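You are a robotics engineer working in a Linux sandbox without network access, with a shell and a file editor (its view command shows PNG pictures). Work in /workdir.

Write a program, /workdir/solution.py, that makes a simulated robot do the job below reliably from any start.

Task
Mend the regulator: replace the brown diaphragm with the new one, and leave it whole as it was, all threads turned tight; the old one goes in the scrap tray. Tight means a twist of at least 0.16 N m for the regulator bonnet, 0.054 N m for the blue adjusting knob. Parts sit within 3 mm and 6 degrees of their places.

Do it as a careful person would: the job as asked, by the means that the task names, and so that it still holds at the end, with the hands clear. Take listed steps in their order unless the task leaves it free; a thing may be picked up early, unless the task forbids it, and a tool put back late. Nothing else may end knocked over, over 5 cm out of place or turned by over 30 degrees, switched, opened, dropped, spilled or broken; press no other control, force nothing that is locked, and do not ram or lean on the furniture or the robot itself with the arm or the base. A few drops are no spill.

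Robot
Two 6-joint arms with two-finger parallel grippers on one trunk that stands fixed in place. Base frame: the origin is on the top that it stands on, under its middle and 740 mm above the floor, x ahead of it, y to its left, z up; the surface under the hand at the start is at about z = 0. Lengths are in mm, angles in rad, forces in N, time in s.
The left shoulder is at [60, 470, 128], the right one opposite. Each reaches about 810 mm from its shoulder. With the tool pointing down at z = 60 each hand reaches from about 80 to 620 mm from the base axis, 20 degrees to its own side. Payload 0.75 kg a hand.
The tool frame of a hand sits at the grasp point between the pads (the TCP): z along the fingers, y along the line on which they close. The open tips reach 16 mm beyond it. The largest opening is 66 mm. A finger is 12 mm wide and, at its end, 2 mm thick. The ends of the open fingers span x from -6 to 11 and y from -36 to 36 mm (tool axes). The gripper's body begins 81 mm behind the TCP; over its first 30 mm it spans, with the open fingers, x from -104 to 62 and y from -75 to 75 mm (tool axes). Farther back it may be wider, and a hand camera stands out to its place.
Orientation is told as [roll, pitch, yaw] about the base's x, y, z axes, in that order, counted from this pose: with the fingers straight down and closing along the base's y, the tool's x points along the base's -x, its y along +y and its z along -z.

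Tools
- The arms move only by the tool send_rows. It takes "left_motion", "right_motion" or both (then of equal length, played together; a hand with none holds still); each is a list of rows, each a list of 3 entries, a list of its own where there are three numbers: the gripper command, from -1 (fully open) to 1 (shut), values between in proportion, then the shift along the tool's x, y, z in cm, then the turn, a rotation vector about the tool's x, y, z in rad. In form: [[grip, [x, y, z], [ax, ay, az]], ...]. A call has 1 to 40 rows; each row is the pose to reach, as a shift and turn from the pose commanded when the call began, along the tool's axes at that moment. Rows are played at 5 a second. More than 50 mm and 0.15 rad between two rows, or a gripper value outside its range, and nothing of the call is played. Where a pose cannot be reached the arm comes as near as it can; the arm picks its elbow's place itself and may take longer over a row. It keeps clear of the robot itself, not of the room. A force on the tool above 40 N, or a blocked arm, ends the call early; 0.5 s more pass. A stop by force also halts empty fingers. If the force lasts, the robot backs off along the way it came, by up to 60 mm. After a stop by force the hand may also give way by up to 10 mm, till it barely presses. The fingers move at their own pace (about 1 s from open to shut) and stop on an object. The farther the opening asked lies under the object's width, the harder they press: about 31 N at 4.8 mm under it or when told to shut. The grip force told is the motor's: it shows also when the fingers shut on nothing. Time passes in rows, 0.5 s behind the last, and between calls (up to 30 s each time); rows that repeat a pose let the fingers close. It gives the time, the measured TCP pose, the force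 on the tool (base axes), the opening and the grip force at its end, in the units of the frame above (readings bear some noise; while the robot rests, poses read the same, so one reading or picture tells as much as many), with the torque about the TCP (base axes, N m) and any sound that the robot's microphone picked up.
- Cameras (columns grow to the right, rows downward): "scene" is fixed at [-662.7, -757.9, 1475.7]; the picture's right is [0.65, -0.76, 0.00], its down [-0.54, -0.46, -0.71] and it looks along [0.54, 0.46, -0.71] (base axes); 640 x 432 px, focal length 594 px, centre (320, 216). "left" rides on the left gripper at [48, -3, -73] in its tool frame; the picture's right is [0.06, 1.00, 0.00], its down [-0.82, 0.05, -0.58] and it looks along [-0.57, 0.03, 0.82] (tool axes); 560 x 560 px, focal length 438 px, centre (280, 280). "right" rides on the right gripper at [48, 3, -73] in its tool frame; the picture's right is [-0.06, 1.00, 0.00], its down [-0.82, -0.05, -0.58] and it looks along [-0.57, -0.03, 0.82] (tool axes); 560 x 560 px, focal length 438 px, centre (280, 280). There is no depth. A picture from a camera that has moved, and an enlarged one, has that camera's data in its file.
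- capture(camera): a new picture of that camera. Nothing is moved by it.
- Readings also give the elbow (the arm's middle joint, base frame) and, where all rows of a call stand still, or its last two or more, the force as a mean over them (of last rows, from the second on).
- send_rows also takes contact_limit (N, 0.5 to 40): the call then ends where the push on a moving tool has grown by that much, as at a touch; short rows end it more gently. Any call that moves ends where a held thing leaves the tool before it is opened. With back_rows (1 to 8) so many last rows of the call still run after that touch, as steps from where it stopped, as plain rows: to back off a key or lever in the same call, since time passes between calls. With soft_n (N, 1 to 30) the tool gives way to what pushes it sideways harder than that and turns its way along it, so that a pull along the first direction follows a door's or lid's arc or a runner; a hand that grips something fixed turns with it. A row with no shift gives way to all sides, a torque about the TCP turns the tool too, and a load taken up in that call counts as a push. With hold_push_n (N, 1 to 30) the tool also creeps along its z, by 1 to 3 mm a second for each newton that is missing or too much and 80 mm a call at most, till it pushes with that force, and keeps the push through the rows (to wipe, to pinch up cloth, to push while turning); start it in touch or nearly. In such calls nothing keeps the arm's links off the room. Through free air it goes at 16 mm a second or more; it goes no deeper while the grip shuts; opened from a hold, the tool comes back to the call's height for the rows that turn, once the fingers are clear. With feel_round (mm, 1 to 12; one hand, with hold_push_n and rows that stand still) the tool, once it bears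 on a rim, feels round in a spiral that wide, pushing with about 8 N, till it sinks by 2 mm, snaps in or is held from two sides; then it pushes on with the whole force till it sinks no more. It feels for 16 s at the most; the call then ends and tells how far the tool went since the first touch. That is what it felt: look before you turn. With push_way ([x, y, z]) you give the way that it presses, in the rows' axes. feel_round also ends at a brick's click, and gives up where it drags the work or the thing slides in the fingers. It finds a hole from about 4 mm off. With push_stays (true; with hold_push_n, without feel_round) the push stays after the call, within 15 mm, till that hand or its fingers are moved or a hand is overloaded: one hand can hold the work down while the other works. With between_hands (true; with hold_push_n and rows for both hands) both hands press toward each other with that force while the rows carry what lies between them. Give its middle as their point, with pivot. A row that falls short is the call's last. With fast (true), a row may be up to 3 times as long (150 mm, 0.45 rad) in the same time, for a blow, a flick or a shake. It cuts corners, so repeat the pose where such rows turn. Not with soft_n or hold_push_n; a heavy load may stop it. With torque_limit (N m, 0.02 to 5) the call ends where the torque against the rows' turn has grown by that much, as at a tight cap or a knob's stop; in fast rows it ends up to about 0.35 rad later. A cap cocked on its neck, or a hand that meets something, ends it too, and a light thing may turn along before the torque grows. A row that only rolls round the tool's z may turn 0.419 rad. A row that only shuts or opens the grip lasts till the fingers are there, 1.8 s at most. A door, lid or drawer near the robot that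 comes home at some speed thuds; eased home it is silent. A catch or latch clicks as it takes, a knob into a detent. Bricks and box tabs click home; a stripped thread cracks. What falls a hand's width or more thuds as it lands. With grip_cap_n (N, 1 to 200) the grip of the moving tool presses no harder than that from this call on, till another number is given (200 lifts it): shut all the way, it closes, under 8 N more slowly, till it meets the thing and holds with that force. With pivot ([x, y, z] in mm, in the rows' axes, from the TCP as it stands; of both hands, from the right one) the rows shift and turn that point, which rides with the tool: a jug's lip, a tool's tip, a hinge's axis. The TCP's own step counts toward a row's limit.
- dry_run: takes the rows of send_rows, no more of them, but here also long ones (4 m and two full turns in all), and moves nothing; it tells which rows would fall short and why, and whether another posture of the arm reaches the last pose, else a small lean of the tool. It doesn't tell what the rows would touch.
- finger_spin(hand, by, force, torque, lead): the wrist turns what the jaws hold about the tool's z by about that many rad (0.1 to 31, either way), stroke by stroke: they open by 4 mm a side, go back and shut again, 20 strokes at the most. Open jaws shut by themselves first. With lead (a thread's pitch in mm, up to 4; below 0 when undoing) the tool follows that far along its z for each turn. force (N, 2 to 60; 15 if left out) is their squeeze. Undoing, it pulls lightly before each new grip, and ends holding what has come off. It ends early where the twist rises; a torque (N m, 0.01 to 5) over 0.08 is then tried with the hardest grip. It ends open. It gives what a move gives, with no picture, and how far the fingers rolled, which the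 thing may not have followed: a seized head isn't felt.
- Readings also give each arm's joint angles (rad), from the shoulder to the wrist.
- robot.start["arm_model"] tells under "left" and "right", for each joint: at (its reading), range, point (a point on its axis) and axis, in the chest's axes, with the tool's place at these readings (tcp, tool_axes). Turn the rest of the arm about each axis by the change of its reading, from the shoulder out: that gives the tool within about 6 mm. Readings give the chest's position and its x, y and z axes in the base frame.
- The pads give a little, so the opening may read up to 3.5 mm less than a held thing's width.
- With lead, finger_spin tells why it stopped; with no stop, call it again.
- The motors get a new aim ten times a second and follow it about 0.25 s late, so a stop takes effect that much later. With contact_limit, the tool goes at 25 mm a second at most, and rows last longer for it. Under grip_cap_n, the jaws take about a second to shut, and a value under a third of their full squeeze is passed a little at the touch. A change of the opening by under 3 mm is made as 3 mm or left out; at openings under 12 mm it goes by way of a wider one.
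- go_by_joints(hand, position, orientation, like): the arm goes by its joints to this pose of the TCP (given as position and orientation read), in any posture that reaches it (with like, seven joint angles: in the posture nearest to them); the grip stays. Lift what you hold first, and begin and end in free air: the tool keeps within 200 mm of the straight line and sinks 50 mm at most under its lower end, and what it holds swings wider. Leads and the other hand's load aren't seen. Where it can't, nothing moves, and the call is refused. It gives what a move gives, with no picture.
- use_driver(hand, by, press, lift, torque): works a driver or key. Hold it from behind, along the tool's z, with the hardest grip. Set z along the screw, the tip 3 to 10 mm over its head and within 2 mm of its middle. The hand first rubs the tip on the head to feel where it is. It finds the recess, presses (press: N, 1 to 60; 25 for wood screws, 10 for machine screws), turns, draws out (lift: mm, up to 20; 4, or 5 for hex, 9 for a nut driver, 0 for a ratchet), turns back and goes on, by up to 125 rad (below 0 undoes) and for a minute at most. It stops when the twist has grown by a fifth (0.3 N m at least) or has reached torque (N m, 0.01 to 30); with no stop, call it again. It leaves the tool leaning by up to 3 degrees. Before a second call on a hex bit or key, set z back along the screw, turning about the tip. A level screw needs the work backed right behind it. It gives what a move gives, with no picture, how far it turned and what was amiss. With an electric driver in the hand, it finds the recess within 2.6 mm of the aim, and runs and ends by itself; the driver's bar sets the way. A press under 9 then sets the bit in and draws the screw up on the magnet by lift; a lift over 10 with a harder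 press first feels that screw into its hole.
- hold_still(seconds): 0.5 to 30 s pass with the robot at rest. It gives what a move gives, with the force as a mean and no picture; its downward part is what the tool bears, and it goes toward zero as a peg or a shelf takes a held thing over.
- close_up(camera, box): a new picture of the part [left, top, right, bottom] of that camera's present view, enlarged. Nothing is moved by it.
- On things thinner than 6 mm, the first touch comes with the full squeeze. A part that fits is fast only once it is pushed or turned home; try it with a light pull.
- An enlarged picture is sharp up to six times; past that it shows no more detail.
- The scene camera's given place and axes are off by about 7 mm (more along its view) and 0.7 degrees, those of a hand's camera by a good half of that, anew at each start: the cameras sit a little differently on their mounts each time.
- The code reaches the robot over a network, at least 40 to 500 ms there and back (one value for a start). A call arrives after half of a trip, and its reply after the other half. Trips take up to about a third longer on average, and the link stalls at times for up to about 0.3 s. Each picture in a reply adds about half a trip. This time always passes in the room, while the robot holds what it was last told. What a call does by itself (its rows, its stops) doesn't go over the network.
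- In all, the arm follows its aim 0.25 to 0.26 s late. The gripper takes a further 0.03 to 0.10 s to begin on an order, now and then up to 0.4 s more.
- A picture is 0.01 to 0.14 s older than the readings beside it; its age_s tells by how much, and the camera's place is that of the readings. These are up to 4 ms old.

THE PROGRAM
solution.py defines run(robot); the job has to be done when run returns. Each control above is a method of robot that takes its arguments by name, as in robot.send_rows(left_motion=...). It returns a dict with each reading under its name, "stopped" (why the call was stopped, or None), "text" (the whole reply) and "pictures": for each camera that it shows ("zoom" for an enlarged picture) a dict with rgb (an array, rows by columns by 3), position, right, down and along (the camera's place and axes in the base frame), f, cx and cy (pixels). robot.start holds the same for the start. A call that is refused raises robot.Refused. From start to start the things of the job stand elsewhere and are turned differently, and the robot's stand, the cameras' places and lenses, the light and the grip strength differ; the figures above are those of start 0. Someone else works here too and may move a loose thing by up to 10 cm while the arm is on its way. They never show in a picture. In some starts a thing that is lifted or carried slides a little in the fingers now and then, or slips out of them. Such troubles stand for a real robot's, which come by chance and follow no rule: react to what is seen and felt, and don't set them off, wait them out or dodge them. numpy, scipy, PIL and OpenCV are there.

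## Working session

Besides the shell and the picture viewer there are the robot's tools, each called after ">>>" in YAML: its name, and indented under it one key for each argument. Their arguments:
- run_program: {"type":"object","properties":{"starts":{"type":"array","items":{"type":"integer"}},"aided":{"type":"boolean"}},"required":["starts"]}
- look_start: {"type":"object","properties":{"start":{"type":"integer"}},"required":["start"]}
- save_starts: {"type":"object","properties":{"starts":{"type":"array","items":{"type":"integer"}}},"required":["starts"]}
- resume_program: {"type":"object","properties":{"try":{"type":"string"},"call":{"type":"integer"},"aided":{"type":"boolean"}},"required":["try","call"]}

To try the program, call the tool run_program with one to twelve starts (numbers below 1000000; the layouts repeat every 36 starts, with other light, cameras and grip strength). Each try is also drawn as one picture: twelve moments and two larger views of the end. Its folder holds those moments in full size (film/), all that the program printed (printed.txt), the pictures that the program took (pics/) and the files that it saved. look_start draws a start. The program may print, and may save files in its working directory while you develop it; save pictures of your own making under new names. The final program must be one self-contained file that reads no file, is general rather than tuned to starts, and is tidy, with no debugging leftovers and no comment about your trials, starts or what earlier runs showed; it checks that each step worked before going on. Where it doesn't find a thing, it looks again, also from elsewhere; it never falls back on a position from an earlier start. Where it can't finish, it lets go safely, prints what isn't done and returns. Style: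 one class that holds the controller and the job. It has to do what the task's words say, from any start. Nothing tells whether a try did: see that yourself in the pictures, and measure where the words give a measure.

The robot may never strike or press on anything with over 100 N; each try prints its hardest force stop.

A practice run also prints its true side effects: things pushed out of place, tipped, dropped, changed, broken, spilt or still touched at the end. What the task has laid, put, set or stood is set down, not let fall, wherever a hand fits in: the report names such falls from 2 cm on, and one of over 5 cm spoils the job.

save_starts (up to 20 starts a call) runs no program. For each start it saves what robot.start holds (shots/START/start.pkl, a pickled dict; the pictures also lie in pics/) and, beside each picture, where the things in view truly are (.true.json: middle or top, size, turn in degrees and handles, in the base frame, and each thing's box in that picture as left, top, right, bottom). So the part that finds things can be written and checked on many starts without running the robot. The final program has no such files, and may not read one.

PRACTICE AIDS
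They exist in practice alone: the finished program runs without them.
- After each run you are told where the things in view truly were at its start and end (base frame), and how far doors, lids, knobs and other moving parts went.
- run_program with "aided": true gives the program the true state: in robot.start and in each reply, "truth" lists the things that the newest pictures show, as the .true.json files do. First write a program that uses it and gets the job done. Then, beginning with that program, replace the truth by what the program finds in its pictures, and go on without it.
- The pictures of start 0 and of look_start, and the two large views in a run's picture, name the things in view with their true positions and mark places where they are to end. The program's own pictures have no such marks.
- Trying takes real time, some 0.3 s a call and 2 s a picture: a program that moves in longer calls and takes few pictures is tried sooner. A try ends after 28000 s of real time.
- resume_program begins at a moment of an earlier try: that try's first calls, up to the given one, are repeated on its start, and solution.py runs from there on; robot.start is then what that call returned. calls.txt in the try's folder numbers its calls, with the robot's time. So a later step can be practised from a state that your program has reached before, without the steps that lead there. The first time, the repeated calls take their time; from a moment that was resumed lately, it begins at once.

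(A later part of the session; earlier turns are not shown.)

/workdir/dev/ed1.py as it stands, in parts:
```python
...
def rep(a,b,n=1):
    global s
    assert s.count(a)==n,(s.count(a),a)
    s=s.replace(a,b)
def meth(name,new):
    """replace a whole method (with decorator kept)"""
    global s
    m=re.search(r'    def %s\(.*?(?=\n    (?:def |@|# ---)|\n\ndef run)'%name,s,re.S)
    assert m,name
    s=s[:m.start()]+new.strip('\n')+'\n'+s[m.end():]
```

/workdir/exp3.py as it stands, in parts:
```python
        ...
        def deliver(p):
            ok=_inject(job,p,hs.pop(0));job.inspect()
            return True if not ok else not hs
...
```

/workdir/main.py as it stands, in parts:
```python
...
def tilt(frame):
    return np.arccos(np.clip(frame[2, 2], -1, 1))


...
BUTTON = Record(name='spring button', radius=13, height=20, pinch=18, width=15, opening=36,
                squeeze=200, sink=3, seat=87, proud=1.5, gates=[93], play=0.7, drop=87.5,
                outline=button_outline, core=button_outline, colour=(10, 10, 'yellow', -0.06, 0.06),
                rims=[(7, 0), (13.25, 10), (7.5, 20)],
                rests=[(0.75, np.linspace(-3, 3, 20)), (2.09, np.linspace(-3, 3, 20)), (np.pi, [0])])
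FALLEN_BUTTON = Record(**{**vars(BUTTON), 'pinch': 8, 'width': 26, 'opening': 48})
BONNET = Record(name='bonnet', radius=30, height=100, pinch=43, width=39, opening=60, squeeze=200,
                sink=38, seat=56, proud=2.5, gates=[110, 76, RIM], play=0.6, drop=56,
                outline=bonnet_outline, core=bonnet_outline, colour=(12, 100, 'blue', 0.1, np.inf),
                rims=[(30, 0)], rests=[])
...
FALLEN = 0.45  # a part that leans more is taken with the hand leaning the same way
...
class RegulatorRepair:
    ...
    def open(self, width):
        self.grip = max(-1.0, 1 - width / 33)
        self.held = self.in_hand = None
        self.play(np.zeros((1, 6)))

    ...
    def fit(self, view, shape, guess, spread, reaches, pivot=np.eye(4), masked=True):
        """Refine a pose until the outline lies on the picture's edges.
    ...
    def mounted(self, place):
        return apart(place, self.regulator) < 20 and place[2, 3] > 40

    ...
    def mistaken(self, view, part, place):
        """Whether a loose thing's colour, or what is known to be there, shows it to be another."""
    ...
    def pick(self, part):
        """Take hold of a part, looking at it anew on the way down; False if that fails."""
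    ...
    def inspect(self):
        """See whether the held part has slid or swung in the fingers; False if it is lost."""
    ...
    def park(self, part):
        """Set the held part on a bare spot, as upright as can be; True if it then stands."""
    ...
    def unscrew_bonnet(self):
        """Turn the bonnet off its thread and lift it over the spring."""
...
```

```bash
cd /workdir && sed -n 860,1200p main.py
```

```text
            if abs(norm(second - first) - norm(GAUGES[1] - GAUGES[0])) < 10:
                between = upright((first + second) / 2, bearing(second - first) - np.pi / 2)
                guesses.append(between @ pose(-GAUGES.mean(0)))
        fits = [self.fit(view, regulator_outline, guess, [15, 15, 15, 0.06, 0.06, 0.06],
                         [7, 5, 3, 2, 1]) for guess in guesses]
        fits = [fit for fit in fits if fit.share > 0.72 and fit.hits > 60]
        return max(fits, key=lambda fit: fit.hits).pose if fits else None

    def find_regulator(self):
        for view in itertools.chain(self.survey(), self.survey()):
            middle = np.median(view.rgb[:180].reshape(-1, 3), axis=0)
            self.gain = np.float32(middle / middle.mean())
            found = self.spot_regulator(self.develop(view))
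            if found is not None:
                self.regulator = upright([*found[:2, 3], 0], bearing(found[:3, 0]))
                return
        raise RuntimeError('the regulator was not found')

    def calibrate(self):
        """Learn the joints' offsets and the camera's mount from views round the regulator."""
        views, sights = [], []
        rolls = (0.6, 1.5, 2.3, 1.1, 0.0, -0.8, -1.6, -2.4, -1.9, -1.1, -0.4, 0.4)
        leans = itertools.cycle(((0, 0), (0.2, 0), (0, 0.2), (-0.2, 0), (0, -0.2)))
        for roll, lean in zip(rolls * 2, leans):
            target = apply(self.regulator, [25, 0, 40])
            rotation = turn([*lean, 0]) @ turn((roll + bearing(target - self.shoulder)) * UP) @ DOWN
            tool = pose(target - rotation @ (self.mount[:3, 3] + 290 * GAZE), rotation)
            if not self.move(raised(tool, max(0.0, 220 - tool[2, 3]))):
                continue
            views.append(self.look())
            found = self.spot_regulator(views[-1])
            if found is not None:
                sights.append((views[-1].joints, inv(views[-1].camera) @ found))
                self.adjust(sights, None)
            if len(sights) == len(rolls):
                break
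        if len(sights) < 6:
            raise RuntimeError('the regulator could not be seen well enough')
        self.adjust(sights, self.find_fingertips(views))
        for view in views:
            self.chart(self.develop(view))

    def find_fingertips(self, views):
        """The point between the fingertips in the camera's frame, from the views' mean picture."""
        view = self.develop(Record(**{**vars(views[0]), 'rgb': np.mean([v.rgb for v in views], 0)}))
        fit = self.fit(view, partial(finger_outline, gap=view.gap), view.tool @ pose(TIPS),
                       [5, 5, 5, 0.005, 0.005, 0.005], [9, 6, 3, 1.5, 0.7, 0.4], masked=False)
        return apply(inv(view.camera), fit.pose[:3, 3]) if fit.share > 0.7 else None

    def adjust(self, sights, fingertips):
        """Fit offsets, mount and the regulator's place to all sightings."""
        def unpack(x):
            mount = pose(self.read_mount[:3, 3] + x[6:9], turn(x[9:12]) @ self.read_mount[:3, :3])
            return x[:6], mount, upright(x[12:15], x[15])

        def misses(x):
            offsets, mount, regulator = unpack(x)
            terms = [difference(self.chain(joints + offsets)[0] @ mount @ seen, regulator)
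                     / [0.5, 0.5, 0.5, 0.003, 0.003, 0.003] for joints, seen in sights]
            if fingertips is not None:
                terms.append((apply(mount, fingertips) - TIPS) / 0.3)
            expected = np.repeat([0.012, 0.05, 4, 0.006], 3)
            return np.r_[np.concatenate(terms), x[:12] / expected, x[14]]

        best = np.r_[self.offsets, difference(self.mount, self.read_mount),
                     self.regulator[:3, 3], bearing(self.regulator[:3, 0])]
        scale = np.r_[np.repeat([0.01, 0.01, 1, 0.01, 1], 3), 0.01]
        for loss in ('soft_l1', 'cauchy'):
            best = least_squares(misses, best, x_scale=scale, loss=loss, f_scale=2, max_nfev=20).x
        self.offsets, self.mount, self.regulator = unpack(best)

    def site(self, view):
        """The regulator's pose as this close view shows it, free of the arm's own small errors."""
        fit = self.fit(view, regulator_outline, self.regulator, [1.5, 1.5, 1, 0.002, 0.002, 0.006],
                       [3, 1.5, 0.8, 0.6])
        return fit.pose if fit.hits > 20 and fit.share > 0.6 else self.regulator

    def mounted(self, place):
        return apart(place, self.regulator) < 20 and place[2, 3] > 40

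    def seated(self, part, place):
        """Whether a pose, taken from the last view, is the part's own in the regulator."""
        place = inv(self.site(self.view)) @ place
        level = -2.5 < place[2, 3] - part.seat < part.proud and tilt(place) < 0.06
        return level and norm(place[:2, 3]) < 2

    def binned(self, place):
        return apart(place, self.places[TRAY.name]) < 40 and place[2, 3] < 20

    # ------------------------------------------------------------ finding parts

    def detect(self, view, part, near, reach):
        """A part's pose in a view, within reach of a place, or None."""
        if part is TRAY:
            return self.detect_tray(view, near[:3, 3], reach)
        if self.mounted(near):
            seat = raised(self.site(view), part.seat)
            fit = self.fit(view, part.core, seat, [1, 1, 1, 0.05, 0.05, 0.001], CLOSING_IN[1:])
            if fit.share > 0.55 and fit.hits > 35:
                level = upright([*fit.pose[:2, 3], seat[2, 3]])
                return level if self.seated(part, fit.pose) else fit.pose
        best, best_share = None, 0.55
        for guess in self.guesses(view, part, near, reach):
            shape = part.core if self.mounted(guess) else self.unhidden(part.outline, guess)
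            fit = self.fit(view, shape, guess, [4, 4, 2.5, 0.08, 0.08, 0.001], CLOSING_IN,
                           pose(part.height / 2 * UP))
            if fit.share > best_share and fit.hits > 35 and not self.mistaken(view, part, fit.pose):
                best, best_share = fit.pose, fit.share
            if best_share > 0.75:
                break
        return best

    def guesses(self, view, part, near, reach):
        """Poses that a part may have: as last known, else standing or fallen over nearby."""
        if reach < 100:
            yield near
        floors = [near[:3, 3] * [1, 1, 0]]
        if self.mounted(near):
            floors.append(apply(self.regulator, part.seat * UP))
        outward = bearing(near[:3, 3] - self.shoulder)
        rests = [np.eye(4)] + [leaning(foot_height(part, lean) * UP, 0, lean, outward + way)
                               for lean, ways in part.rests for way in ways]
        found = [(score, pose(place, rest[:3, :3])) for floor in floors for rest in rests
                 for score, place in self.candidates(
                     view, partial(turned, part.outline, rest[:3, :3]), floor + rest[:3, 3], reach)]
        for _, guess in sorted(found, key=lambda hit: -hit[0])[:20]:
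            yield guess

    def unhidden(self, outline, place):
        """The outline of a thing at a place, less what the regulator hides of it."""
        body = np.c_[apply(inv(place) @ self.regulator, BODY[:, :3]), BODY[:, 3]]
        return lambda eye: clear_of(outline(eye), eye, body)

    def mistaken(self, view, part, place):
        """Whether a loose thing's colour, or what is known to be there, shows it to be another."""
        if self.mounted(place):
            return False
        middle = apply(place, [part.height / 2 * UP])
        if tilt(place) > FALLEN and self.mapped(self.table, middle) <= 0:
            return True
        if beside(middle, self.obstacles((part, TRAY))).min() < -5:
            return True
        radius, height, plane, low, high = part.colour
        ring = self.project(view, apply(place, arc(radius, height * UP, 0, np.pi, 24, None)[0]))
        colour = np.median(map_coordinates(view.planes[plane], ring.T[::-1], order=1))
        return not low < colour < high

    def detect_tray(self, view, centre, reach):
        """The middle of a tray-sized patch of yellow near a centre, or None."""
        corner = np.array([centre[0] - reach - 60, centre[1] - reach - 60, TRAY.height / 2])
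        flat = self.flatten(view, self.yellow(view), corner, 2.0, (int(reach + 60),) * 2)
        disc = np.float32(np.hypot(*np.mgrid[-30:31, -30:31]) < 30)
        score = cv2.filter2D(flat, -1, disc / disc.sum(), borderType=cv2.BORDER_CONSTANT)
        if score.max() < 0.35:
            return None
        row, column = np.unravel_index(score.argmax(), score.shape)
        return pose([corner[0] + 2 * column, corner[1] + 2 * row, 0])

    def yellow(self, view):
        """A view's pixels: 1 if yellow, -1 if not, 0 behind the fingers or the held part."""
        marks = np.float32(np.where(view.planes['yellow'] > 0.15, 1, -1) * view.free)
        if self.held:
            rims = [arc(self.held.radius + 2, z * UP, 0, np.pi, 16, None)[0]
                    for z in (0, min(self.held.height, 40))]
            pixels = self.project(view, apply(view.tool @ self.in_hand, np.concatenate(rims)))
            cv2.fillConvexPoly(marks, cv2.convexHull(np.int32(pixels)), 0)
        return marks

    def search(self, part, views=()):
        """Survey the table for a part; a second view from aside tells it from a picture of it."""
        last = self.places.pop(part.name, None)
        for view in itertools.chain(views, self.survey(last)):
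            found = self.detect(view, part, pose(self.underfoot(view)), 220)
            if found is None:
                continue
            for yaw in bearing(found[:3, 3] - self.shoulder) + np.array([0.6, -0.6, 0.0]):
                tool = self.vantage(found[:3, 3], 400, yaw)
                if tool is not None and apart(tool, view.tool) > 50 and self.move(tool):
                    again = self.detect(self.look(), part, found, 40)
                    if again is not None and apart(again, found) < (35 if part is TRAY else 8):
                        self.places[part.name] = again
                        return
                    break
        raise RuntimeError(f'the {part.name} was not found')

    def relocate(self, part):
        """Look for a part that is not where it was: first round that place, then everywhere."""
        last = self.places[part.name]
        self.ascend(SAFE_HEIGHT - 40)
        tool = self.vantage(last[:3, 3] * [1, 1, 0], 400, bearing(last[:3, 3] - self.shoulder))
        if self.move(tool):
            view = self.look()
            found = self.detect(view, part, last, 130)
            if found is not None:
                self.places[part.name] = found
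                return
        self.search(part)

    def bare_spots(self, part):
        """The best bare places on the table within easy reach, each with a cost."""
        cells = self.cells()[::5, ::5].reshape(-1, 3)
        bare = distance_transform_edt(self.table > 0)[::5, ::5].ravel() * MAP_CELL
        things = self.obstacles()
        room = beside(cells, things)
        route = np.linspace(self.regulator[:3, 3], cells, 6)
        passage = beside(route, things[things[:, 3] > 160]).min((0, 2), initial=np.inf)
        wanted = np.where(things[:, 3] > 80, 105, 50 + part.height / 2)
        reach = (cells - self.shoulder)[:, :2]
        inside = reach @ [np.sin(WAIST_RANGE[1]), np.cos(WAIST_RANGE[1])]
        lacks = [(10, part.radius + 25 - bare), (1.5, 85 - bare), (4, (wanted - room).max(1)),
                 (20, part.radius + 20 - room.min(1)), (20, 30 - inside),
                 (10, abs(norm(reach, axis=1) - 375) - 180), (10, 110 - passage)]
        cost = sum(weight * np.maximum(0, lack) for weight, lack in lacks)
        cost += 0.25 * norm(cells - self.regulator[:3, 3], axis=1)
        for _ in range(12):
            best = cost.argmin()
            yield cost[best] / 5, pose(cells[best])
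            cost[norm(cells - cells[best], axis=1) < 35] = np.inf

    # ------------------------------------------------------------ handling parts

    def grasps(self, part, place, leans=LEANS):
        """Tool poses to take a part at a place, or to stand it there, each with a cost."""
        grip = self.in_hand if self.held else pose(PADS, DOWN)
        point = apply(place, (0 if self.held else part.pinch) * UP)
        fallen = tilt(place) if tilt(place) > FALLEN else 0.0
        if np.sin(fallen) > 0.3:
            options = [(bearing(-side * place[:3, 2]), side * lean, 0.0)
                       for side in (1, -1) for lean in leans]
        elif self.mounted(place):
            options = [(bearing(self.regulator[:3, 0]) + roll, 0.0, abs(roll))
                       for roll in (0, -0.8, 0.8)]
        else:
            options = [(bearing(point - self.shoulder) + roll, lean, 2 * abs(roll))
                       for roll in np.arange(-2.7, 2.8, 0.3) for lean in leans]
        things = self.obstacles((part, TRAY) if self.binned(place) else (part,))
        visible = self.unhidden(part.outline, place)
        for yaw, lean, cost in options:
            rise = foot_height(part, lean) if self.held else 2 if fallen else 8 * np.sin(lean)
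            tool = leaning(point + rise * UP, yaw, lean, yaw) @ inv(grip)
            skew = abs(abs(lean) - fallen)
            cost += 60 * skew * (1 + skew) + 15 * (skew > UPRIGHT)
            cost += 25 * sum(norm(difference(tool, tried) / [30, 30, 30, 0.7, 0.7, 0.7]) < 1
                             for tried in self.blocked)
            if not self.mounted(place):
                eye = apply(inv(place) @ tool, self.mount[:3, 3])
                cost += 20 * (1 - len(visible(eye)[0]) / len(part.outline(eye)[0]))
            yield cost + self.crowding(tool, part.opening, things), tool

    def choose(self, part, grasps):
        """The cheapest of these tool poses that the arm reaches, and can come to and leave."""
        for _, tool in sorted(grasps, key=lambda option: option[0]):
            ends = [tool, tool @ pose(-(part.height - part.pinch + 30) * UP)]
            if self.held:
                ends.append(raised(tool, TRAY.height + 15))
            reachable = all(self.posture(end, MARGIN + SPARE) is not None for end in ends)
            if reachable and self.admits(tool):
                return tool
        raise RuntimeError(f'the place for the {part.name} is out of reach')

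    def pick(self, part):
        """Take hold of a part, looking at it anew on the way down; False if that fails."""
        self.open(part.opening)
        place = self.places[part.name]
        grasp = self.choose(part, self.grasps(part, place))
        above = part.height - part.pinch + 24
        if not self.travel(grasp @ pose(-above * UP)):
            self.blocked.append(grasp)
            return False
        for back in (above, 0, 0):
            found = self.detect(self.look(), part, place, 40)
            if found is None or (back == 0 and apart(found, place) > 8):
                self.blocked.append(grasp)
                self.move(self.tool @ pose(-(above - back) * UP), 12)
                self.relocate(part)
                return False
            shift = apply(found, part.pinch * UP) - apply(place, part.pinch * UP)
            swung = norm(found[:3, 2] - place[:3, 2]) > 0.25
            place = self.places[part.name] = found
            grasp = pose(shift) @ grasp
            if swung or norm(shift) > 15:
                return False
            if back:
                self.settle(grasp @ pose(-back * UP), 2.0, 3.0)
                self.move(raised(grasp, 2), 8)
            elif self.settle(grasp, 1.1, 1.4, tries=0):
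                break
            if not self.settle(grasp, 0.9, 1.2) and not self.settle(grasp, 2.0, 2.0, tries=0):
                break
        if self.settle(grasp, 2.0, 2.0, tries=0):
            self.shut(part.squeeze)
            if self.take(part, place):
                return self.lift(place[2, 3] + (18 if self.mounted(place) else 12))
        self.blocked.append(grasp)
        self.move(grasp @ pose(-above * UP), 8)
        return False

    def take(self, part, place):
        """Begin to carry the part that the jaws have shut on; False if they have missed it."""
        if not self.gripping(part.width):
            self.open(part.opening)
            return False
        view = self.look()
        place = inv(view.tool) @ place
        axis = DOWN @ place[:3, 2]
        guess = pose(place[:3, 3] * [1, 0, 1], DOWN @ turn([0, np.arctan2(axis[0], axis[2]), 0]))
        fit = self.fit(view, part.outline, view.tool @ guess, [1.5, 0.7, 0.7, 0.015, 0.02, 0.001],
                       CLOSING_IN, pose(part.pinch * UP))
        self.held = part
        self.in_hand = self.grasped = inv(view.tool) @ fit.pose if fit.share > 0.5 else guess
        return True

    def inspect(self):
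        """See whether the held part has slid or swung in the fingers; False if it is lost."""
        part = self.held
        self.places[part.name] = self.tool @ self.in_hand
        if not self.gripping(part.width):
            self.open(part.opening)
            return False
        view = self.look()
        guesses = [(-0.02, self.grasped, CLOSING_IN[2:])]
        for lean, slide in itertools.product(0.17 * np.arange(-4, 5),
                                             range(-8, part.height - part.pinch, 4)):
            guess = pose(PADS, turn([0, lean, 0])) @ pose(slide * UP - PADS) @ self.grasped
            guesses.append((0.2 * abs(lean) + 0.003 * abs(slide), guess, CLOSING_IN))
        best, best_score = None, 0.42
        for doubt, guess, reaches in sorted(guesses, key=lambda option: option[0]):
            if best_score > 0.85 - 2 * doubt and best is not None:
                break
            fit = self.fit(view, part.outline, view.tool @ guess, [0.5, 0.7, 3, 0.015, 0.12, 0.001],
                           reaches, pose(apply(inv(guess), PADS)))
            if fit.share - doubt > best_score and fit.hits > 25:
                best, best_score = fit.pose, fit.share - doubt
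        if best is None:
            self.feel_down()
            return False
        self.in_hand, self.places[part.name] = inv(view.tool) @ best, best
        return True

    def feel_down(self):
        """Lower the held part by feel till it stands on something, and let go."""
```

```bash
cd /workdir && sed -n 1200,1490p main.py; cat hook.py; cat exp2.py; cat inj.sh ol.sh
```

```text
        """Lower the held part by feel till it stands on something, and let go."""
        down = inv(self.aim)[:3, :3] @ -UP * (self.tool @ self.in_hand)[2, 3]
        self.play(np.outer(np.linspace(0, 1, 31)[1:], [*down, 0, 0, 0]), contact_limit=15)
        self.release(self.held)

    def lift(self, height):
        """Raise the held part till its foot is at this height; it is let go if it sticks."""
        rise = max(0.0, height - (self.tool @ self.in_hand)[2, 3])
        goal = raised(self.tool, rise)
        if self.posture(goal) is None:
            goal = self.tool @ pose(-rise * UP)
        self.move(goal, 8)
        if self.held and self.gripping(self.held.width) and self.tool[2, 3] < goal[2, 3] - 8:
            self.release(self.held)
        return self.held is not None

    def release(self, part):
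        """Let go and draw the hand straight back; the part's pose as then seen, or None."""
        place = self.tool @ self.in_hand
        self.relax()
        self.open(part.opening)
        self.move(self.tool @ pose(-(part.height - part.pinch + 26) * UP), 8)
        found = self.detect(self.look(), part, place, 40)
        self.places[part.name] = place if found is None else found
        return found

    def carry(self, place, height):
        """Carry the held part to a height above a place; False if it does not get there."""
        tool = place @ inv(self.in_hand)
        if self.travel(raised(tool, height + self.held.sink)):
            return self.inspect()
        self.blocked.append(tool)
        return False

    def set_down(self, part, place):
        """Lower the held part onto a place and let go; its pose as then seen, or None."""
        if not self.move(raised(place, 4) @ inv(self.in_hand), 8) or not self.inspect():
            return None
        self.creep(place[2, 3] - 0.5, self.in_hand[:3, 3])
        return self.release(part)

    def over_tray(self, spot):
        """Whether all that the last view shows round a spot is the tray's yellow."""
        corner = spot[:3, 3] - [34, 34, 0]
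        flat = self.flatten(self.view, self.yellow(self.view), corner, 2.0, (35, 35))
        return (flat > 0.5).sum() > max(40, 12 * (flat < -0.5).sum())

    def park(self, part):
        """Set the held part on a bare spot, as upright as can be; True if it then stands."""
        leans = [0.0]
        if self.skew > FALLEN:
            leans += [side * lean for lean in (0.3, *dict(part.rests)) for side in (1, -1)]
        grasps = [(cost + more, tool) for cost, spot in self.bare_spots(part)
                  for more, tool in self.grasps(part, spot, leans)]
        place = self.choose(part, grasps) @ self.in_hand
        found = self.set_down(part, place) if self.carry(place, 22) else None
        if self.held:
            self.table[norm(self.cells() - place[:3, 3], axis=2) < 10] = 0
        return found is not None and tilt(found) < 0.15

    def discard(self, part):
        """Lay the held part in the scrap tray."""
        spot = raised(self.places[TRAY.name], TRAY.floor)
        place = self.choose(part, self.grasps(part, spot)) @ self.in_hand
        if not self.carry(place, TRAY.height + 10):
            return False
        if not self.over_tray(spot):
            self.relocate(TRAY)
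            return False
        found = self.set_down(part, place)
        return found is not None and apart(found, spot) < 25

    def align(self, gate, across):
        """Bring the held part just over a gate, by sight of both; True if it was there.

        It will pass the gate on a swing of the shoulder, so the goal lies on that swing.
        """
        site, foot = self.site(self.view), self.in_hand[:3, 3]
        joints = self.posture(raised(site, gate) @ inv(self.in_hand))
        if joints is None:
            raise RuntimeError('the regulator is out of reach')
        goal = self.chain(joints + self.swing(3, joints, foot))[0]
        if self.settle(goal, 1.3 * across, 1.6, foot, tries=0):
            return True
        if self.tool[2, 3] > goal[2, 3] + 7:
            self.move(raised(goal, 3), 6)
        self.settle(goal, across, max(1.3, 2 * across), foot)
        return False

    def install(self, part):
        """Lower the held part into its place in the regulator and see that it is seated."""
        clear = part.gates[0] + 12
        if self.skew < UPRIGHT:
            if not self.carry(self.regulator, clear):
                return False
            for _ in range(7 + 3 * len(part.gates)):
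                if self.skew > UPRIGHT:
                    break
                site = self.site(self.view)
                place = inv(site) @ self.places[part.name]
                if place[2, 3] < part.drop + 1.5 and tilt(place) < 0.1:
                    found = self.release(part)
                    return found is not None and self.seated(part, found)
                gate = next((gate for gate in part.gates if gate < place[2, 3] + 2), part.gates[-1])
                if self.align(gate, part.play):
                    depth = part.drop if gate == part.gates[-1] else gate - 4
                    self.creep(site[2, 3] + depth, self.in_hand[:3, 3])
                if not self.inspect():
                    return False
            self.lift(clear)
        if self.inspect():
            self.park(part)
        return False

    def bring(self, part, deliver):
        """Pick a part up and deliver it, starting over whenever a check fails."""
        for _ in range(12):
            if self.bumps > 2:
                raise RuntimeError('the hand keeps running into something')
            if self.held is None:
                if part is BUTTON and tilt(self.places[part.name]) > FALLEN:
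                    self.bring(FALLEN_BUTTON, self.park)
                screwed = part is BONNET and self.mounted(self.places[part.name])
                if not (self.unscrew_bonnet() if screwed else self.pick(part)):
                    continue
            if self.inspect() and deliver(part):
                return
        raise RuntimeError(f'the {part.name} could not be put in its place')

    # ------------------------------------------------------------ threads

    def grip_thread(self, thread, wrist):
        """Shut the jaws on the knob or the bonnet, on its axis and with the wrist at this angle."""
        self.open(BONNET.opening)
        self.roll(self.joints[5] - wrist)
        yaw = bearing(-self.tool[:3, 0])
        goal = upright(apply(self.regulator, thread.pinch * UP), yaw) @ HANGING @ pose(-PADS)
        if abs(goal[2, 3] - self.tool[2, 3]) > 8:
            self.move(goal, 10)
        self.settle(goal, 0.8, 1.5)
        self.shut(200)
        if not self.gripping(BONNET.width + 1):
            raise RuntimeError(f'the {thread.name} could not be gripped')

    def knob_height(self):
        """Rise off the knob and measure the height of its top."""
        self.open(BONNET.opening)
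        self.ascend(180)
        for height, yaw in ((180, 0.0), (195, 0.7), (195, -0.7), (220, 0.0)):
            self.move(raised(self.regulator, height) @ upright([0, 0, 0], yaw) @ HANGING)
            view = self.look()
            site = self.site(view)
            fit = self.fit(view, knob_outline, raised(site, 53), [0.3, 0.3, 5, 0.002, 0.002, 0.001],
                           [5, 3, 1.5, 0.8])
            if fit.share > 0.5:
                return (inv(site) @ fit.pose)[2, 3] + BONNET.height
        raise RuntimeError('the knob is not to be seen on the regulator')

    def unscrew(self, thread, angle):
        strokes = int(np.ceil(angle / 4.4))
        for _ in range(strokes):
            self.grip_thread(thread, 1.7 - angle / strokes)
            self.roll(-angle / strokes, 0.25, -angle / strokes * PITCH / (2 * np.pi))

    def unscrew_bonnet(self):
        """Turn the bonnet off its thread and lift it over the spring."""
        angle = 2 * np.pi * (BONNET.seat - self.places[BONNET.name][2, 3]) / PITCH + 4.4
        for _ in range(5):
            self.unscrew(BONNET_THREAD, max(angle, 2.0))
            before = self.tool
            self.move(raised(before, 7) @ upright([0, 0, 0], -0.15), 2)
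            rise = self.tool[2, 3] - before[2, 3]
            if rise > 4:
                self.places[BONNET.name] = raised(self.regulator, BONNET.seat + rise)
                taken = self.take(BONNET, self.places[BONNET.name])
                return taken and self.lift(BUTTON.seat + BUTTON.height + 8)
            self.move(before, 2)
            angle = 4.0
        raise RuntimeError('the bonnet did not come off')

    def tighten(self, thread):
        """Turn in strokes till the twist rises, then in small steps; True once it is enough."""
        for _ in range(int(thread.turns * 2 * np.pi / 3.8) + 5):
            self.grip_thread(thread, 2.2)
            if self.roll(3.8, 0.1, 3.8 * PITCH / (2 * np.pi), torque_limit=thread.brake):
                continue
            twists = [self.twist()]
            while len(twists) < 12 and np.mean(twists[-2:]) < thread.twist:
                self.roll(0.035)
                twists.append(self.twist())
            if np.mean(twists[-2:]) >= thread.least:
                self.relax()
                return True
        return False

    def twist(self):
        return self.reply['left_ft_torque'][2]

    # ------------------------------------------------------------ the job

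    def prepare(self):
        """Find everything, and stand a new diaphragm closer that takes a leaning hand."""
        self.clear_right_hand()
        self.find_regulator()
        self.calibrate()
        views = list(self.survey())
        for view in views:
            self.chart(view)
        self.find_leaflet()
        self.search(TRAY, views)
        self.search(NEW, views)
        grasp = self.choose(NEW, self.grasps(NEW, self.places[NEW.name]))
        for part in (OLD, SPRING, BUTTON, BONNET):
            self.places[part.name] = raised(self.regulator, CLOSED if part is BONNET else part.seat)
        if tilt(HANGING @ grasp) > UPRIGHT and self.crowding(grasp, NEW.opening, self.obstacles([NEW])) < 20:
            self.bring(NEW, self.park)

    def back_off_knob(self):
        self.travel(raised(self.regulator, 185) @ HANGING)
        self.closed_height = self.knob_height()
        missing = KNOB_THREAD.turns
        for _ in range(3):
            self.unscrew(KNOB_THREAD, 2 * np.pi * missing)
            self.open_height = self.knob_height()
            missing = KNOB_THREAD.turns - (self.open_height - self.closed_height) / PITCH
            if missing < 0.8:
                return
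        raise RuntimeError('the knob did not turn')

    def close_bonnet(self):
        """Screw the bonnet on; where it comes tight too high, it is taken off and set on anew."""
        for _ in range(3):
            self.bring(BONNET, self.install)
            tight = self.tighten(BONNET_THREAD)
            rise = self.knob_height() - self.open_height
            if tight and rise < 1.2:
                return
            self.places[BONNET.name] = raised(self.regulator, CLOSED + max(0.0, rise))
        raise RuntimeError('the bonnet did not come tight')

    def close_knob(self):
        for _ in range(2):
            if self.tighten(KNOB_THREAD) and abs(self.knob_height() - self.closed_height) < 1.2:
                return
        raise RuntimeError('the knob did not come tight at its former height')

    def withdraw(self):
        """Put down whatever is still held and take the hand clear."""
        for _ in range(3):
            with suppress(RuntimeError):
                if self.held and self.inspect():
                    self.park(self.held)
        if self.held:
            self.feel_down()
        self.open(66)
        self.ascend(SAFE_HEIGHT - 40)

    def run(self):
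        steps = [('find the regulator, the new diaphragm and the tray', self.prepare),
                 ('back off the knob', self.back_off_knob),
                 ('take off the bonnet', partial(self.bring, BONNET, self.park)),
                 ('take off the spring button', partial(self.bring, BUTTON, self.park)),
                 ('take out the spring', partial(self.bring, SPRING, self.park)),
                 ('scrap the brown diaphragm', partial(self.bring, OLD, self.discard)),
                 ('fit the new diaphragm', partial(self.bring, NEW, self.install)),
                 ('put back the spring', partial(self.bring, SPRING, self.install)),
                 ('put back the spring button', partial(self.bring, BUTTON, self.install)),
                 ('put back and tighten the bonnet', self.close_bonnet),
                 ('tighten the knob', self.close_knob)]
        try:
            while steps:
                steps[0][1]()
                steps.pop(0)
            print('The regulator is mended.')
        except (RuntimeError, self.robot.Refused) as trouble:
            print(f'Stopped: {trouble}. Not done: ' + '; '.join(name for name, _ in steps) + '.')
        with suppress(self.robot.Refused):
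            self.withdraw()


def run(robot):
    RegulatorRepair(robot).run()


# ======== development hooks (not part of the final program) ========
import pickle as _pk, time as _tm, traceback as _tb
np.set_printoptions(suppress=True, precision=2, linewidth=220)
class Logged:
    def __init__(s,robot):
        s._r=robot; s.start=robot.start; s.Refused=robot.Refused; s.log=[('start',{},s._strip(robot.start))]; s.truth={}
    def _strip(s,rep):
        o=dict(rep); o['pictures']={c:{**{k:v for k,v in p.items() if k!='rgb'},'png':cv2.imencode('.png',p['rgb'][:,:,::-1])[1]} for c,p in rep.get('pictures',{}).items()}
        return o
    def __getattr__(s,n):
        f=getattr(s._r,n)
        def g(**kw):
            rep=f(**kw); s.log.append((n,kw,s._strip(rep)))
            x=' | '.join(l for l in rep['text'].split('\n') if not l.startswith(('t:','left_','right_','chest','left joints','right joints')))
            if n not in('capture','close_up') and (x.strip() or rep.get('stopped')): _p('!!',rep.get('stopped'),x[:300])
            for t in rep.get('truth',[]):
                if 'centre' in t and any(k in t['name'] for k in('diaph','bonnet','knob','spring','tray','leaflet')):
                    k=(t['centre'],t.get('tilt'))
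                    if s.truth.get(t['name'])!=k: s.truth[t['name']]=k;_p('   TRUE',t['name'],t['centre'],'tilt',t.get('tilt'),t.get('foot_top_z'))
            return rep
        return g
_D=Record(f=None,depth=0,robot=None)
def _p(*a):
    if _D.f: print('%4d'%(len(_D.robot.log)-1),' '*_D.depth,*a,file=_D.f,flush=True)
def _s(x):
    if isinstance(x,np.ndarray) and x.shape==(4,4): return '<%s t%.1f y%.0f>'%(x[:3,3].round(1),np.degrees(tilt(x)) if tilt(x)<2.3 else -np.degrees(np.pi-tilt(x)),np.degrees(bearing(x[:3,0]*np.sign(x[2,2]))))
    if isinstance(x,Record):
        if hasattr(x,'name'): return x.name
        if hasattr(x,'share'): return 'fit(%s %d %.2f)'%(_s(x.pose),x.hits,x.share)
        return 'view'
    if isinstance(x,(tuple,list)): return '('+','.join(map(_s,x))+')'
    if isinstance(x,(float,np.floating)): return '%.2f'%x
    if callable(x): return getattr(x,'__name__','f')
    return str(x)
def _wrap(name,big):
    f=getattr(RegulatorRepair,name)
    def g(self,*a,**k):
        if big: _p('>',name,*map(_s,a),'t=%s'%self.reply['t'])
        n=len(_D.robot.log);_D.depth+=1
        try: r=f(self,*a,**k)
        finally: _D.depth-=1
        x=''
        if name in('settle','move','creep'):
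            if name=='settle' and len(_D.robot.log)==n and k.get('tries')==0: return r
            x='n=%d at %s'%(len(_D.robot.log)-n,_s(self.tool))
            if name!='creep' and a[0] is not None: x+=' err %s'%difference(a[0],self.tool)[:3].round(1)
            x+=' F%s'%self.reply['left_wrist_force']
        if name=='inspect' and self.held: x='in_hand %s axis %s place %s'%(self.in_hand[:3,3],np.degrees(self.in_hand[:2,2]).round(1),_s(self.places[self.held.name]))
        if name=='shut': x='gap %s force %s'%(self.reply['left_finger_gap'],self.reply['left_gripper_force'])
        if name=='roll': x='q6 %.2f T%s F%s %s'%(self.joints[5],self.reply['left_ft_torque'],self.reply['left_wrist_force'],_s(self.tool))
        if name=='calibrate': x='offsets %s mount %s reg %s gain %s sag %s drag %s'%(np.degrees(self.offsets),difference(self.mount,self.read_mount)*[1,1,1,57,57,57],_s(self.regulator),self.gain,(self.sag*1e3).round(0),(self.drag*1e3).round(0))
        if name=='fit': _p('  fit',getattr(a[1],'__name__','part')[:6],_s(r));return r
        _p('<' if big else ' ',name,*([] if big or name in('move','settle','choose') else map(_s,a)),'->',_s(r),x)
        return r
    setattr(RegulatorRepair,name,g)
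for _n in 'find_regulator calibrate search relocate pick set_down park discard install bring tighten unscrew release back_off_knob unscrew_bonnet close_bonnet close_knob withdraw'.split(): _wrap(_n,True)
for _n in 'move settle creep roll shut detect inspect spot_regulator site choose align seated knob_height over_tray fit find_fingertips admits'.split(): _wrap(_n,False)
def run(robot,out='dbg.txt'):
    _D.robot=robot=Logged(robot);_D.f=open(out,'w');_D.job=job=RegulatorRepair(robot);t=_tm.process_time()
    try: job.run()
    except Exception: _tb.print_exc();_p(_tb.format_exc())
    finally:
        print('calls',len(robot.log),'t',job.reply['t'],'cpu %.0f'%(_tm.process_time()-t))
        if out=='dbg.txt': _pk.dump(robot.log,open('log.pkl','wb'))

# ---- experiment: injected drops, normal flow
INJ={'spring':[('park',58)],'spring button':[('park',35)]}
def _inject(job,part,h):
    job.move(raised(job.tool,h-(job.tool@job.in_hand)[2,3]),8)
    g=job.grip;job.grip=1-(part.width+6)/33;job.play(np.zeros((1,6)));job.grip=g;job.play(np.zeros((2,6)))
    _p('INJECT',part.name,h)
_sd=RegulatorRepair.set_down
def _set_down(self,part,place):
    if INJ.get(part.name) and INJ[part.name][0][0]=='park':
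        _inject(self,part,INJ[part.name].pop(0)[1])
        if not self.inspect(): return None
    return _sd(self,part,place)
RegulatorRepair.set_down=_set_down
def _exp(job):
    try:
        job.prepare();job.back_off_knob()
        for p in (BONNET,BUTTON,SPRING): job.bring(p,job.park)
        print('parked')
    except RuntimeError as e: print('FAILED',e)
    job.withdraw()
RegulatorRepair.run=_exp
d=$(ls -d /workdir/runs/$1 | tail -1); echo "== $d"
awk '/INJECT/{on=1} on' $d/dbg.txt | grep -E "INJECT|detect view|< pick|< park|> relocate|> search|stopped|shut|choose|< bring|TRUE (green spring|spring button).*tilt [1-9][0-9]" | sed -E 's/  */ /g; s/detect view (spring button|spring|bonnet|new diaphragm|brown diaphragm) <[^>]*>/det/; s/ t=.*//; s/TRUE (green spring|spring button)/T/; s/(tilt [0-9]+) .*/\1/; s/\.[0-9]//g' | awk '{k=$2; if(k=="T"&&pk=="T")next; pk=k; print}' | cut -c1-60 | head -${2:-60} | tr '\n' ';'; echo
# outline of a run: big steps and trouble only
for r in "$@"; do d=$(ls -d /workdir/runs/$r* | tail -1); echo "== $d"; grep -E '> (bring|relocate|search|park|tighten)|< .*-> False|stopped|heard|inspect -> False|left the|Error' $d/dbg.txt | sed -E 's/  */ /g; s/ t=[0-9.]+//; s/ (g|None) / /; s/diaphragm//; s/\(the readings.*//; s/the force on the tool passed its limit/F/' | grep -v "torque\|twist" | cut -c1-70 | tr '\n' ';'; echo; done
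```

```bash
cd /workdir && cat t37.py && cat dev/ed1.py && time python3 t37.py b 2>&1 | tail -40
```

```text
from bench import *
import pickle,time,sys,collections
@functools.lru_cache(None)
def RR(n):
    r=Run(n);remap(r);return r
def evaluate(name,sel=lambda o:True,verbose=True):
    part={'spring button':BUTTON,'green spring':SPRING}[name]
    rng=np.random.default_rng(1);res=collections.Counter();T=0;bad=[]
    for o in pickle.load(open('loose.pkl','rb')):
        n,i,nm,c,tl,dist=o
        if nm!=name or not sel(o): continue
        r=RR(n);j=r.job;v=r.view(i);j.view=v;j.places={}
        off=c-r.truth(i,nm)['centre']
        for P,tn in ((BONNET,'regulator bonnet'),(TRAY,'scrap tray'),(NEW,'new diaphragm')):
            t=r.truth(i,tn)
            if t: j.places[P.name]=pose([*(np.array(t['centre'])+off)[:2],0])
        reach=40 if dist<250 else 130;a=rng.uniform(0,7)
        near=pose([*(c[:2]+0.65*reach*np.array([np.cos(a),np.sin(a)])),0])
        t=time.process_time();f=j.detect(v,part,near,reach);T+=time.process_time()-t
        if f is None: k='none'
        else:
            e=norm((apply(f,part.height/2*UP)-c)[:2]);k='wrong' if e>14 else 'ok' if abs(np.degrees(tilt(f))-tl)<15 or (part is SPRING and tl>170) else 'tilt'
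        res[('far' if reach>40 else 'near','fallen' if tl>10 else 'up',k)]+=1
        if k!='ok': bad.append((n,i,k,int(dist),tl,c,f))
    print(name,sorted(res.items()),'cpu %.0f'%T)
    if verbose: print([b[:5] for b in bad])
    return bad
def show(bad,part):
    ims=[]
    for n,i,k,dist,tl,c,f in bad[:24]:
        r=RR(n);v=r.view(i);z=dist/110
        im=cv2.resize(v.rgb[:,:,::-1],None,fx=z,fy=z,interpolation=cv2.INTER_CUBIC).copy()
        if f is not None: draw(r.job,v,part.outline,f,z,im)
        im=cv2.copyMakeBorder(im,120,120,120,120,0);x,y=np.int32(r.job.project(v,c)*z)
        ims.append(im[y:y+240,x:x+240].copy())
    if ims: sheet(ims,6,labels=['%s %d %s'%(b[0][1:3]+b[0][9:],b[1],b[2]) for b in bad])
if __name__=='__main__':
    nm={'b':'spring button','s':'green spring'}[sys.argv[1]]
    show(evaluate(nm),BUTTON if sys.argv[1]=='b' else SPRING)
import re
s=open('main.py').read()
def rep(a,b,n=1):
    global s
    assert s.count(a)==n,(s.count(a),a)
    s=s.replace(a,b)
def meth(name,new):
    """replace a whole method (with decorator kept)"""
    global s
    m=re.search(r'    def %s\(.*?(?=\n    (?:def |@|# ---)|\n\ndef run)'%name,s,re.S)
    assert m,name
    s=s[:m.start()]+new.strip('\n')+'\n'+s[m.end():]
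spring button [(('far', 'fallen', 'none'), 6), (('far', 'fallen', 'ok'), 7), (('far', 'fallen', 'tilt'), 2), (('far', 'fallen', 'wrong'), 1), (('far', 'up', 'none'), 2), (('far', 'up', 'ok'), 20), (('far', 'up', 'tilt'), 7), (('near', 'fallen', 'ok'), 6), (('near', 'fallen', 'tilt'), 1), (('near', 'up', 'ok'), 44)] cpu 146
[('043_start1', 288, 'tilt', 371, 0), ('043_start1', 291, 'tilt', 403, 0), ('043_start1', 295, 'none', 380, 0), ('043_start1', 376, 'tilt', 394, 0), ('043_start1', 413, 'tilt', 371, 0), ('043_start10', 281, 'tilt', 385, 0), ('043_start10', 391, 'none', 401, 43), ('043_start4', 201, 'tilt', 374, 0), ('043_start4', 232, 'none', 372, 0), ('044_start10', 158, 'tilt', 155, 180), ('044_start10', 166, 'tilt', 388, 180), ('044_start13', 161, 'none', 390, 120), ('044_start13', 164, 'none', 422, 120), ('044_start13', 166, 'none', 395, 120), ('044_start13', 169, 'tilt', 427, 120), ('044_start13', 172, 'wrong', 388, 120), ('044_start13', 180, 'none', 479, 120), ('040_start72', 270, 'none', 508, 43), ('040_start80', 184, 'tilt', 415, 0)]
real	2m57.923s
user	2m52.360s
sys	0m5.885s
```

```bash
cd /workdir && cat > dev/e48.py <<'EOF'
exec(open('dev/ed1.py').read())
rep("""            if fit.share > best_share and fit.hits > 35 and not self.mistaken(view, part, fit.pose):
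                best, best_share = fit.pose, fit.share
""","""            share = fit.share - DOUBT * (tilt(fit.pose) > FALLEN) * (best is not None or tilt(guess) > 3)
            if share > best_share and fit.hits > 35 and not self.mistaken(view, part, fit.pose):
                best, best_share = fit.pose, share
""".replace("DOUBT * (tilt(fit.pose) > FALLEN) * (best is not None or tilt(guess) > 3)","0.04 * tilt(fit.pose)"))
meth('bring','''
    def bring(self, part, deliver):
        """Pick a part up and deliver it, starting over whenever a check fails."""
        for _ in range(14):
            if self.bumps > 2:
                raise RuntimeError('the hand keeps running into something')
            if not (self.held or self.fetch(part)) or not self.inspect():
                continue
            if self.held is FALLEN_BUTTON:
                self.park(self.held)
            elif deliver(part):
                return
        raise RuntimeError(f'the {part.name} could not be put in its place')

    def fetch(self, part):
        """Take a part in the way that suits how it lies; False if that fails."""
        place = self.places[part.name]
        if part is BONNET and self.mounted(place):
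            return self.unscrew_bonnet()
        return self.pick(FALLEN_BUTTON if part is BUTTON and tilt(place) > FALLEN else part)
''')
open('main.py','w').write(s)
EOF
cp main.py old/main_047.py && python3 dev/e48.py && time python3 t37.py b 2>&1 | tail -4
```

```text
spring button [(('far', 'fallen', 'none'), 7), (('far', 'fallen', 'ok'), 6), (('far', 'fallen', 'tilt'), 2), (('far', 'fallen', 'wrong'), 1), (('far', 'up', 'none'), 2), (('far', 'up', 'ok'), 26), (('far', 'up', 'tilt'), 1), (('near', 'fallen', 'none'), 1), (('near', 'fallen', 'ok'), 5), (('near', 'fallen', 'tilt'), 1), (('near', 'up', 'ok'), 44)] cpu 144
[('043_start1', 295, 'none', 380, 0), ('043_start1', 413, 'tilt', 371, 0), ('043_start10', 391, 'none', 401, 43), ('043_start4', 232, 'none', 372, 0), ('044_start10', 158, 'tilt', 155, 180), ('044_start10', 162, 'none', 117, 180), ('044_start10', 166, 'tilt', 388, 180), ('044_start13', 161, 'none', 390, 120), ('044_start13', 164, 'none', 422, 120), ('044_start13', 166, 'none', 395, 120), ('044_start13', 169, 'tilt', 427, 120), ('044_start13', 172, 'wrong', 388, 120), ('044_start13', 177, 'none', 415, 120), ('044_start13', 180, 'none', 479, 120), ('040_start72', 270, 'none', 508, 43)]
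real	2m54.248s
user	2m49.266s
sys	0m5.315s
```

```bash
cd /workdir && cat > dev/e49.py <<'EOF'
exec(open('dev/ed1.py').read())
rep("best, best_share = None, 0.55\n","best, best_score = None, 0.0\n")
rep("""            share = fit.share - 0.04 * tilt(fit.pose)
            if share > best_share and fit.hits > 35 and not self.mistaken(view, part, fit.pose):
                best, best_share = fit.pose, share
            if best_share > 0.75:
""","""            score = (fit.share - 0.04 * tilt(fit.pose)) * (fit.share > 0.55 and fit.hits > 35)
            if score > best_score and not self.mistaken(view, part, fit.pose):
                best, best_score = fit.pose, score
            if best_score > 0.75:
""")
open('main.py','w').write(s)
EOF
python3 dev/e49.py && cat main.py hook.py exp2.py > solution.py && python3 -c "import solution"
```

```text
(no output)
```

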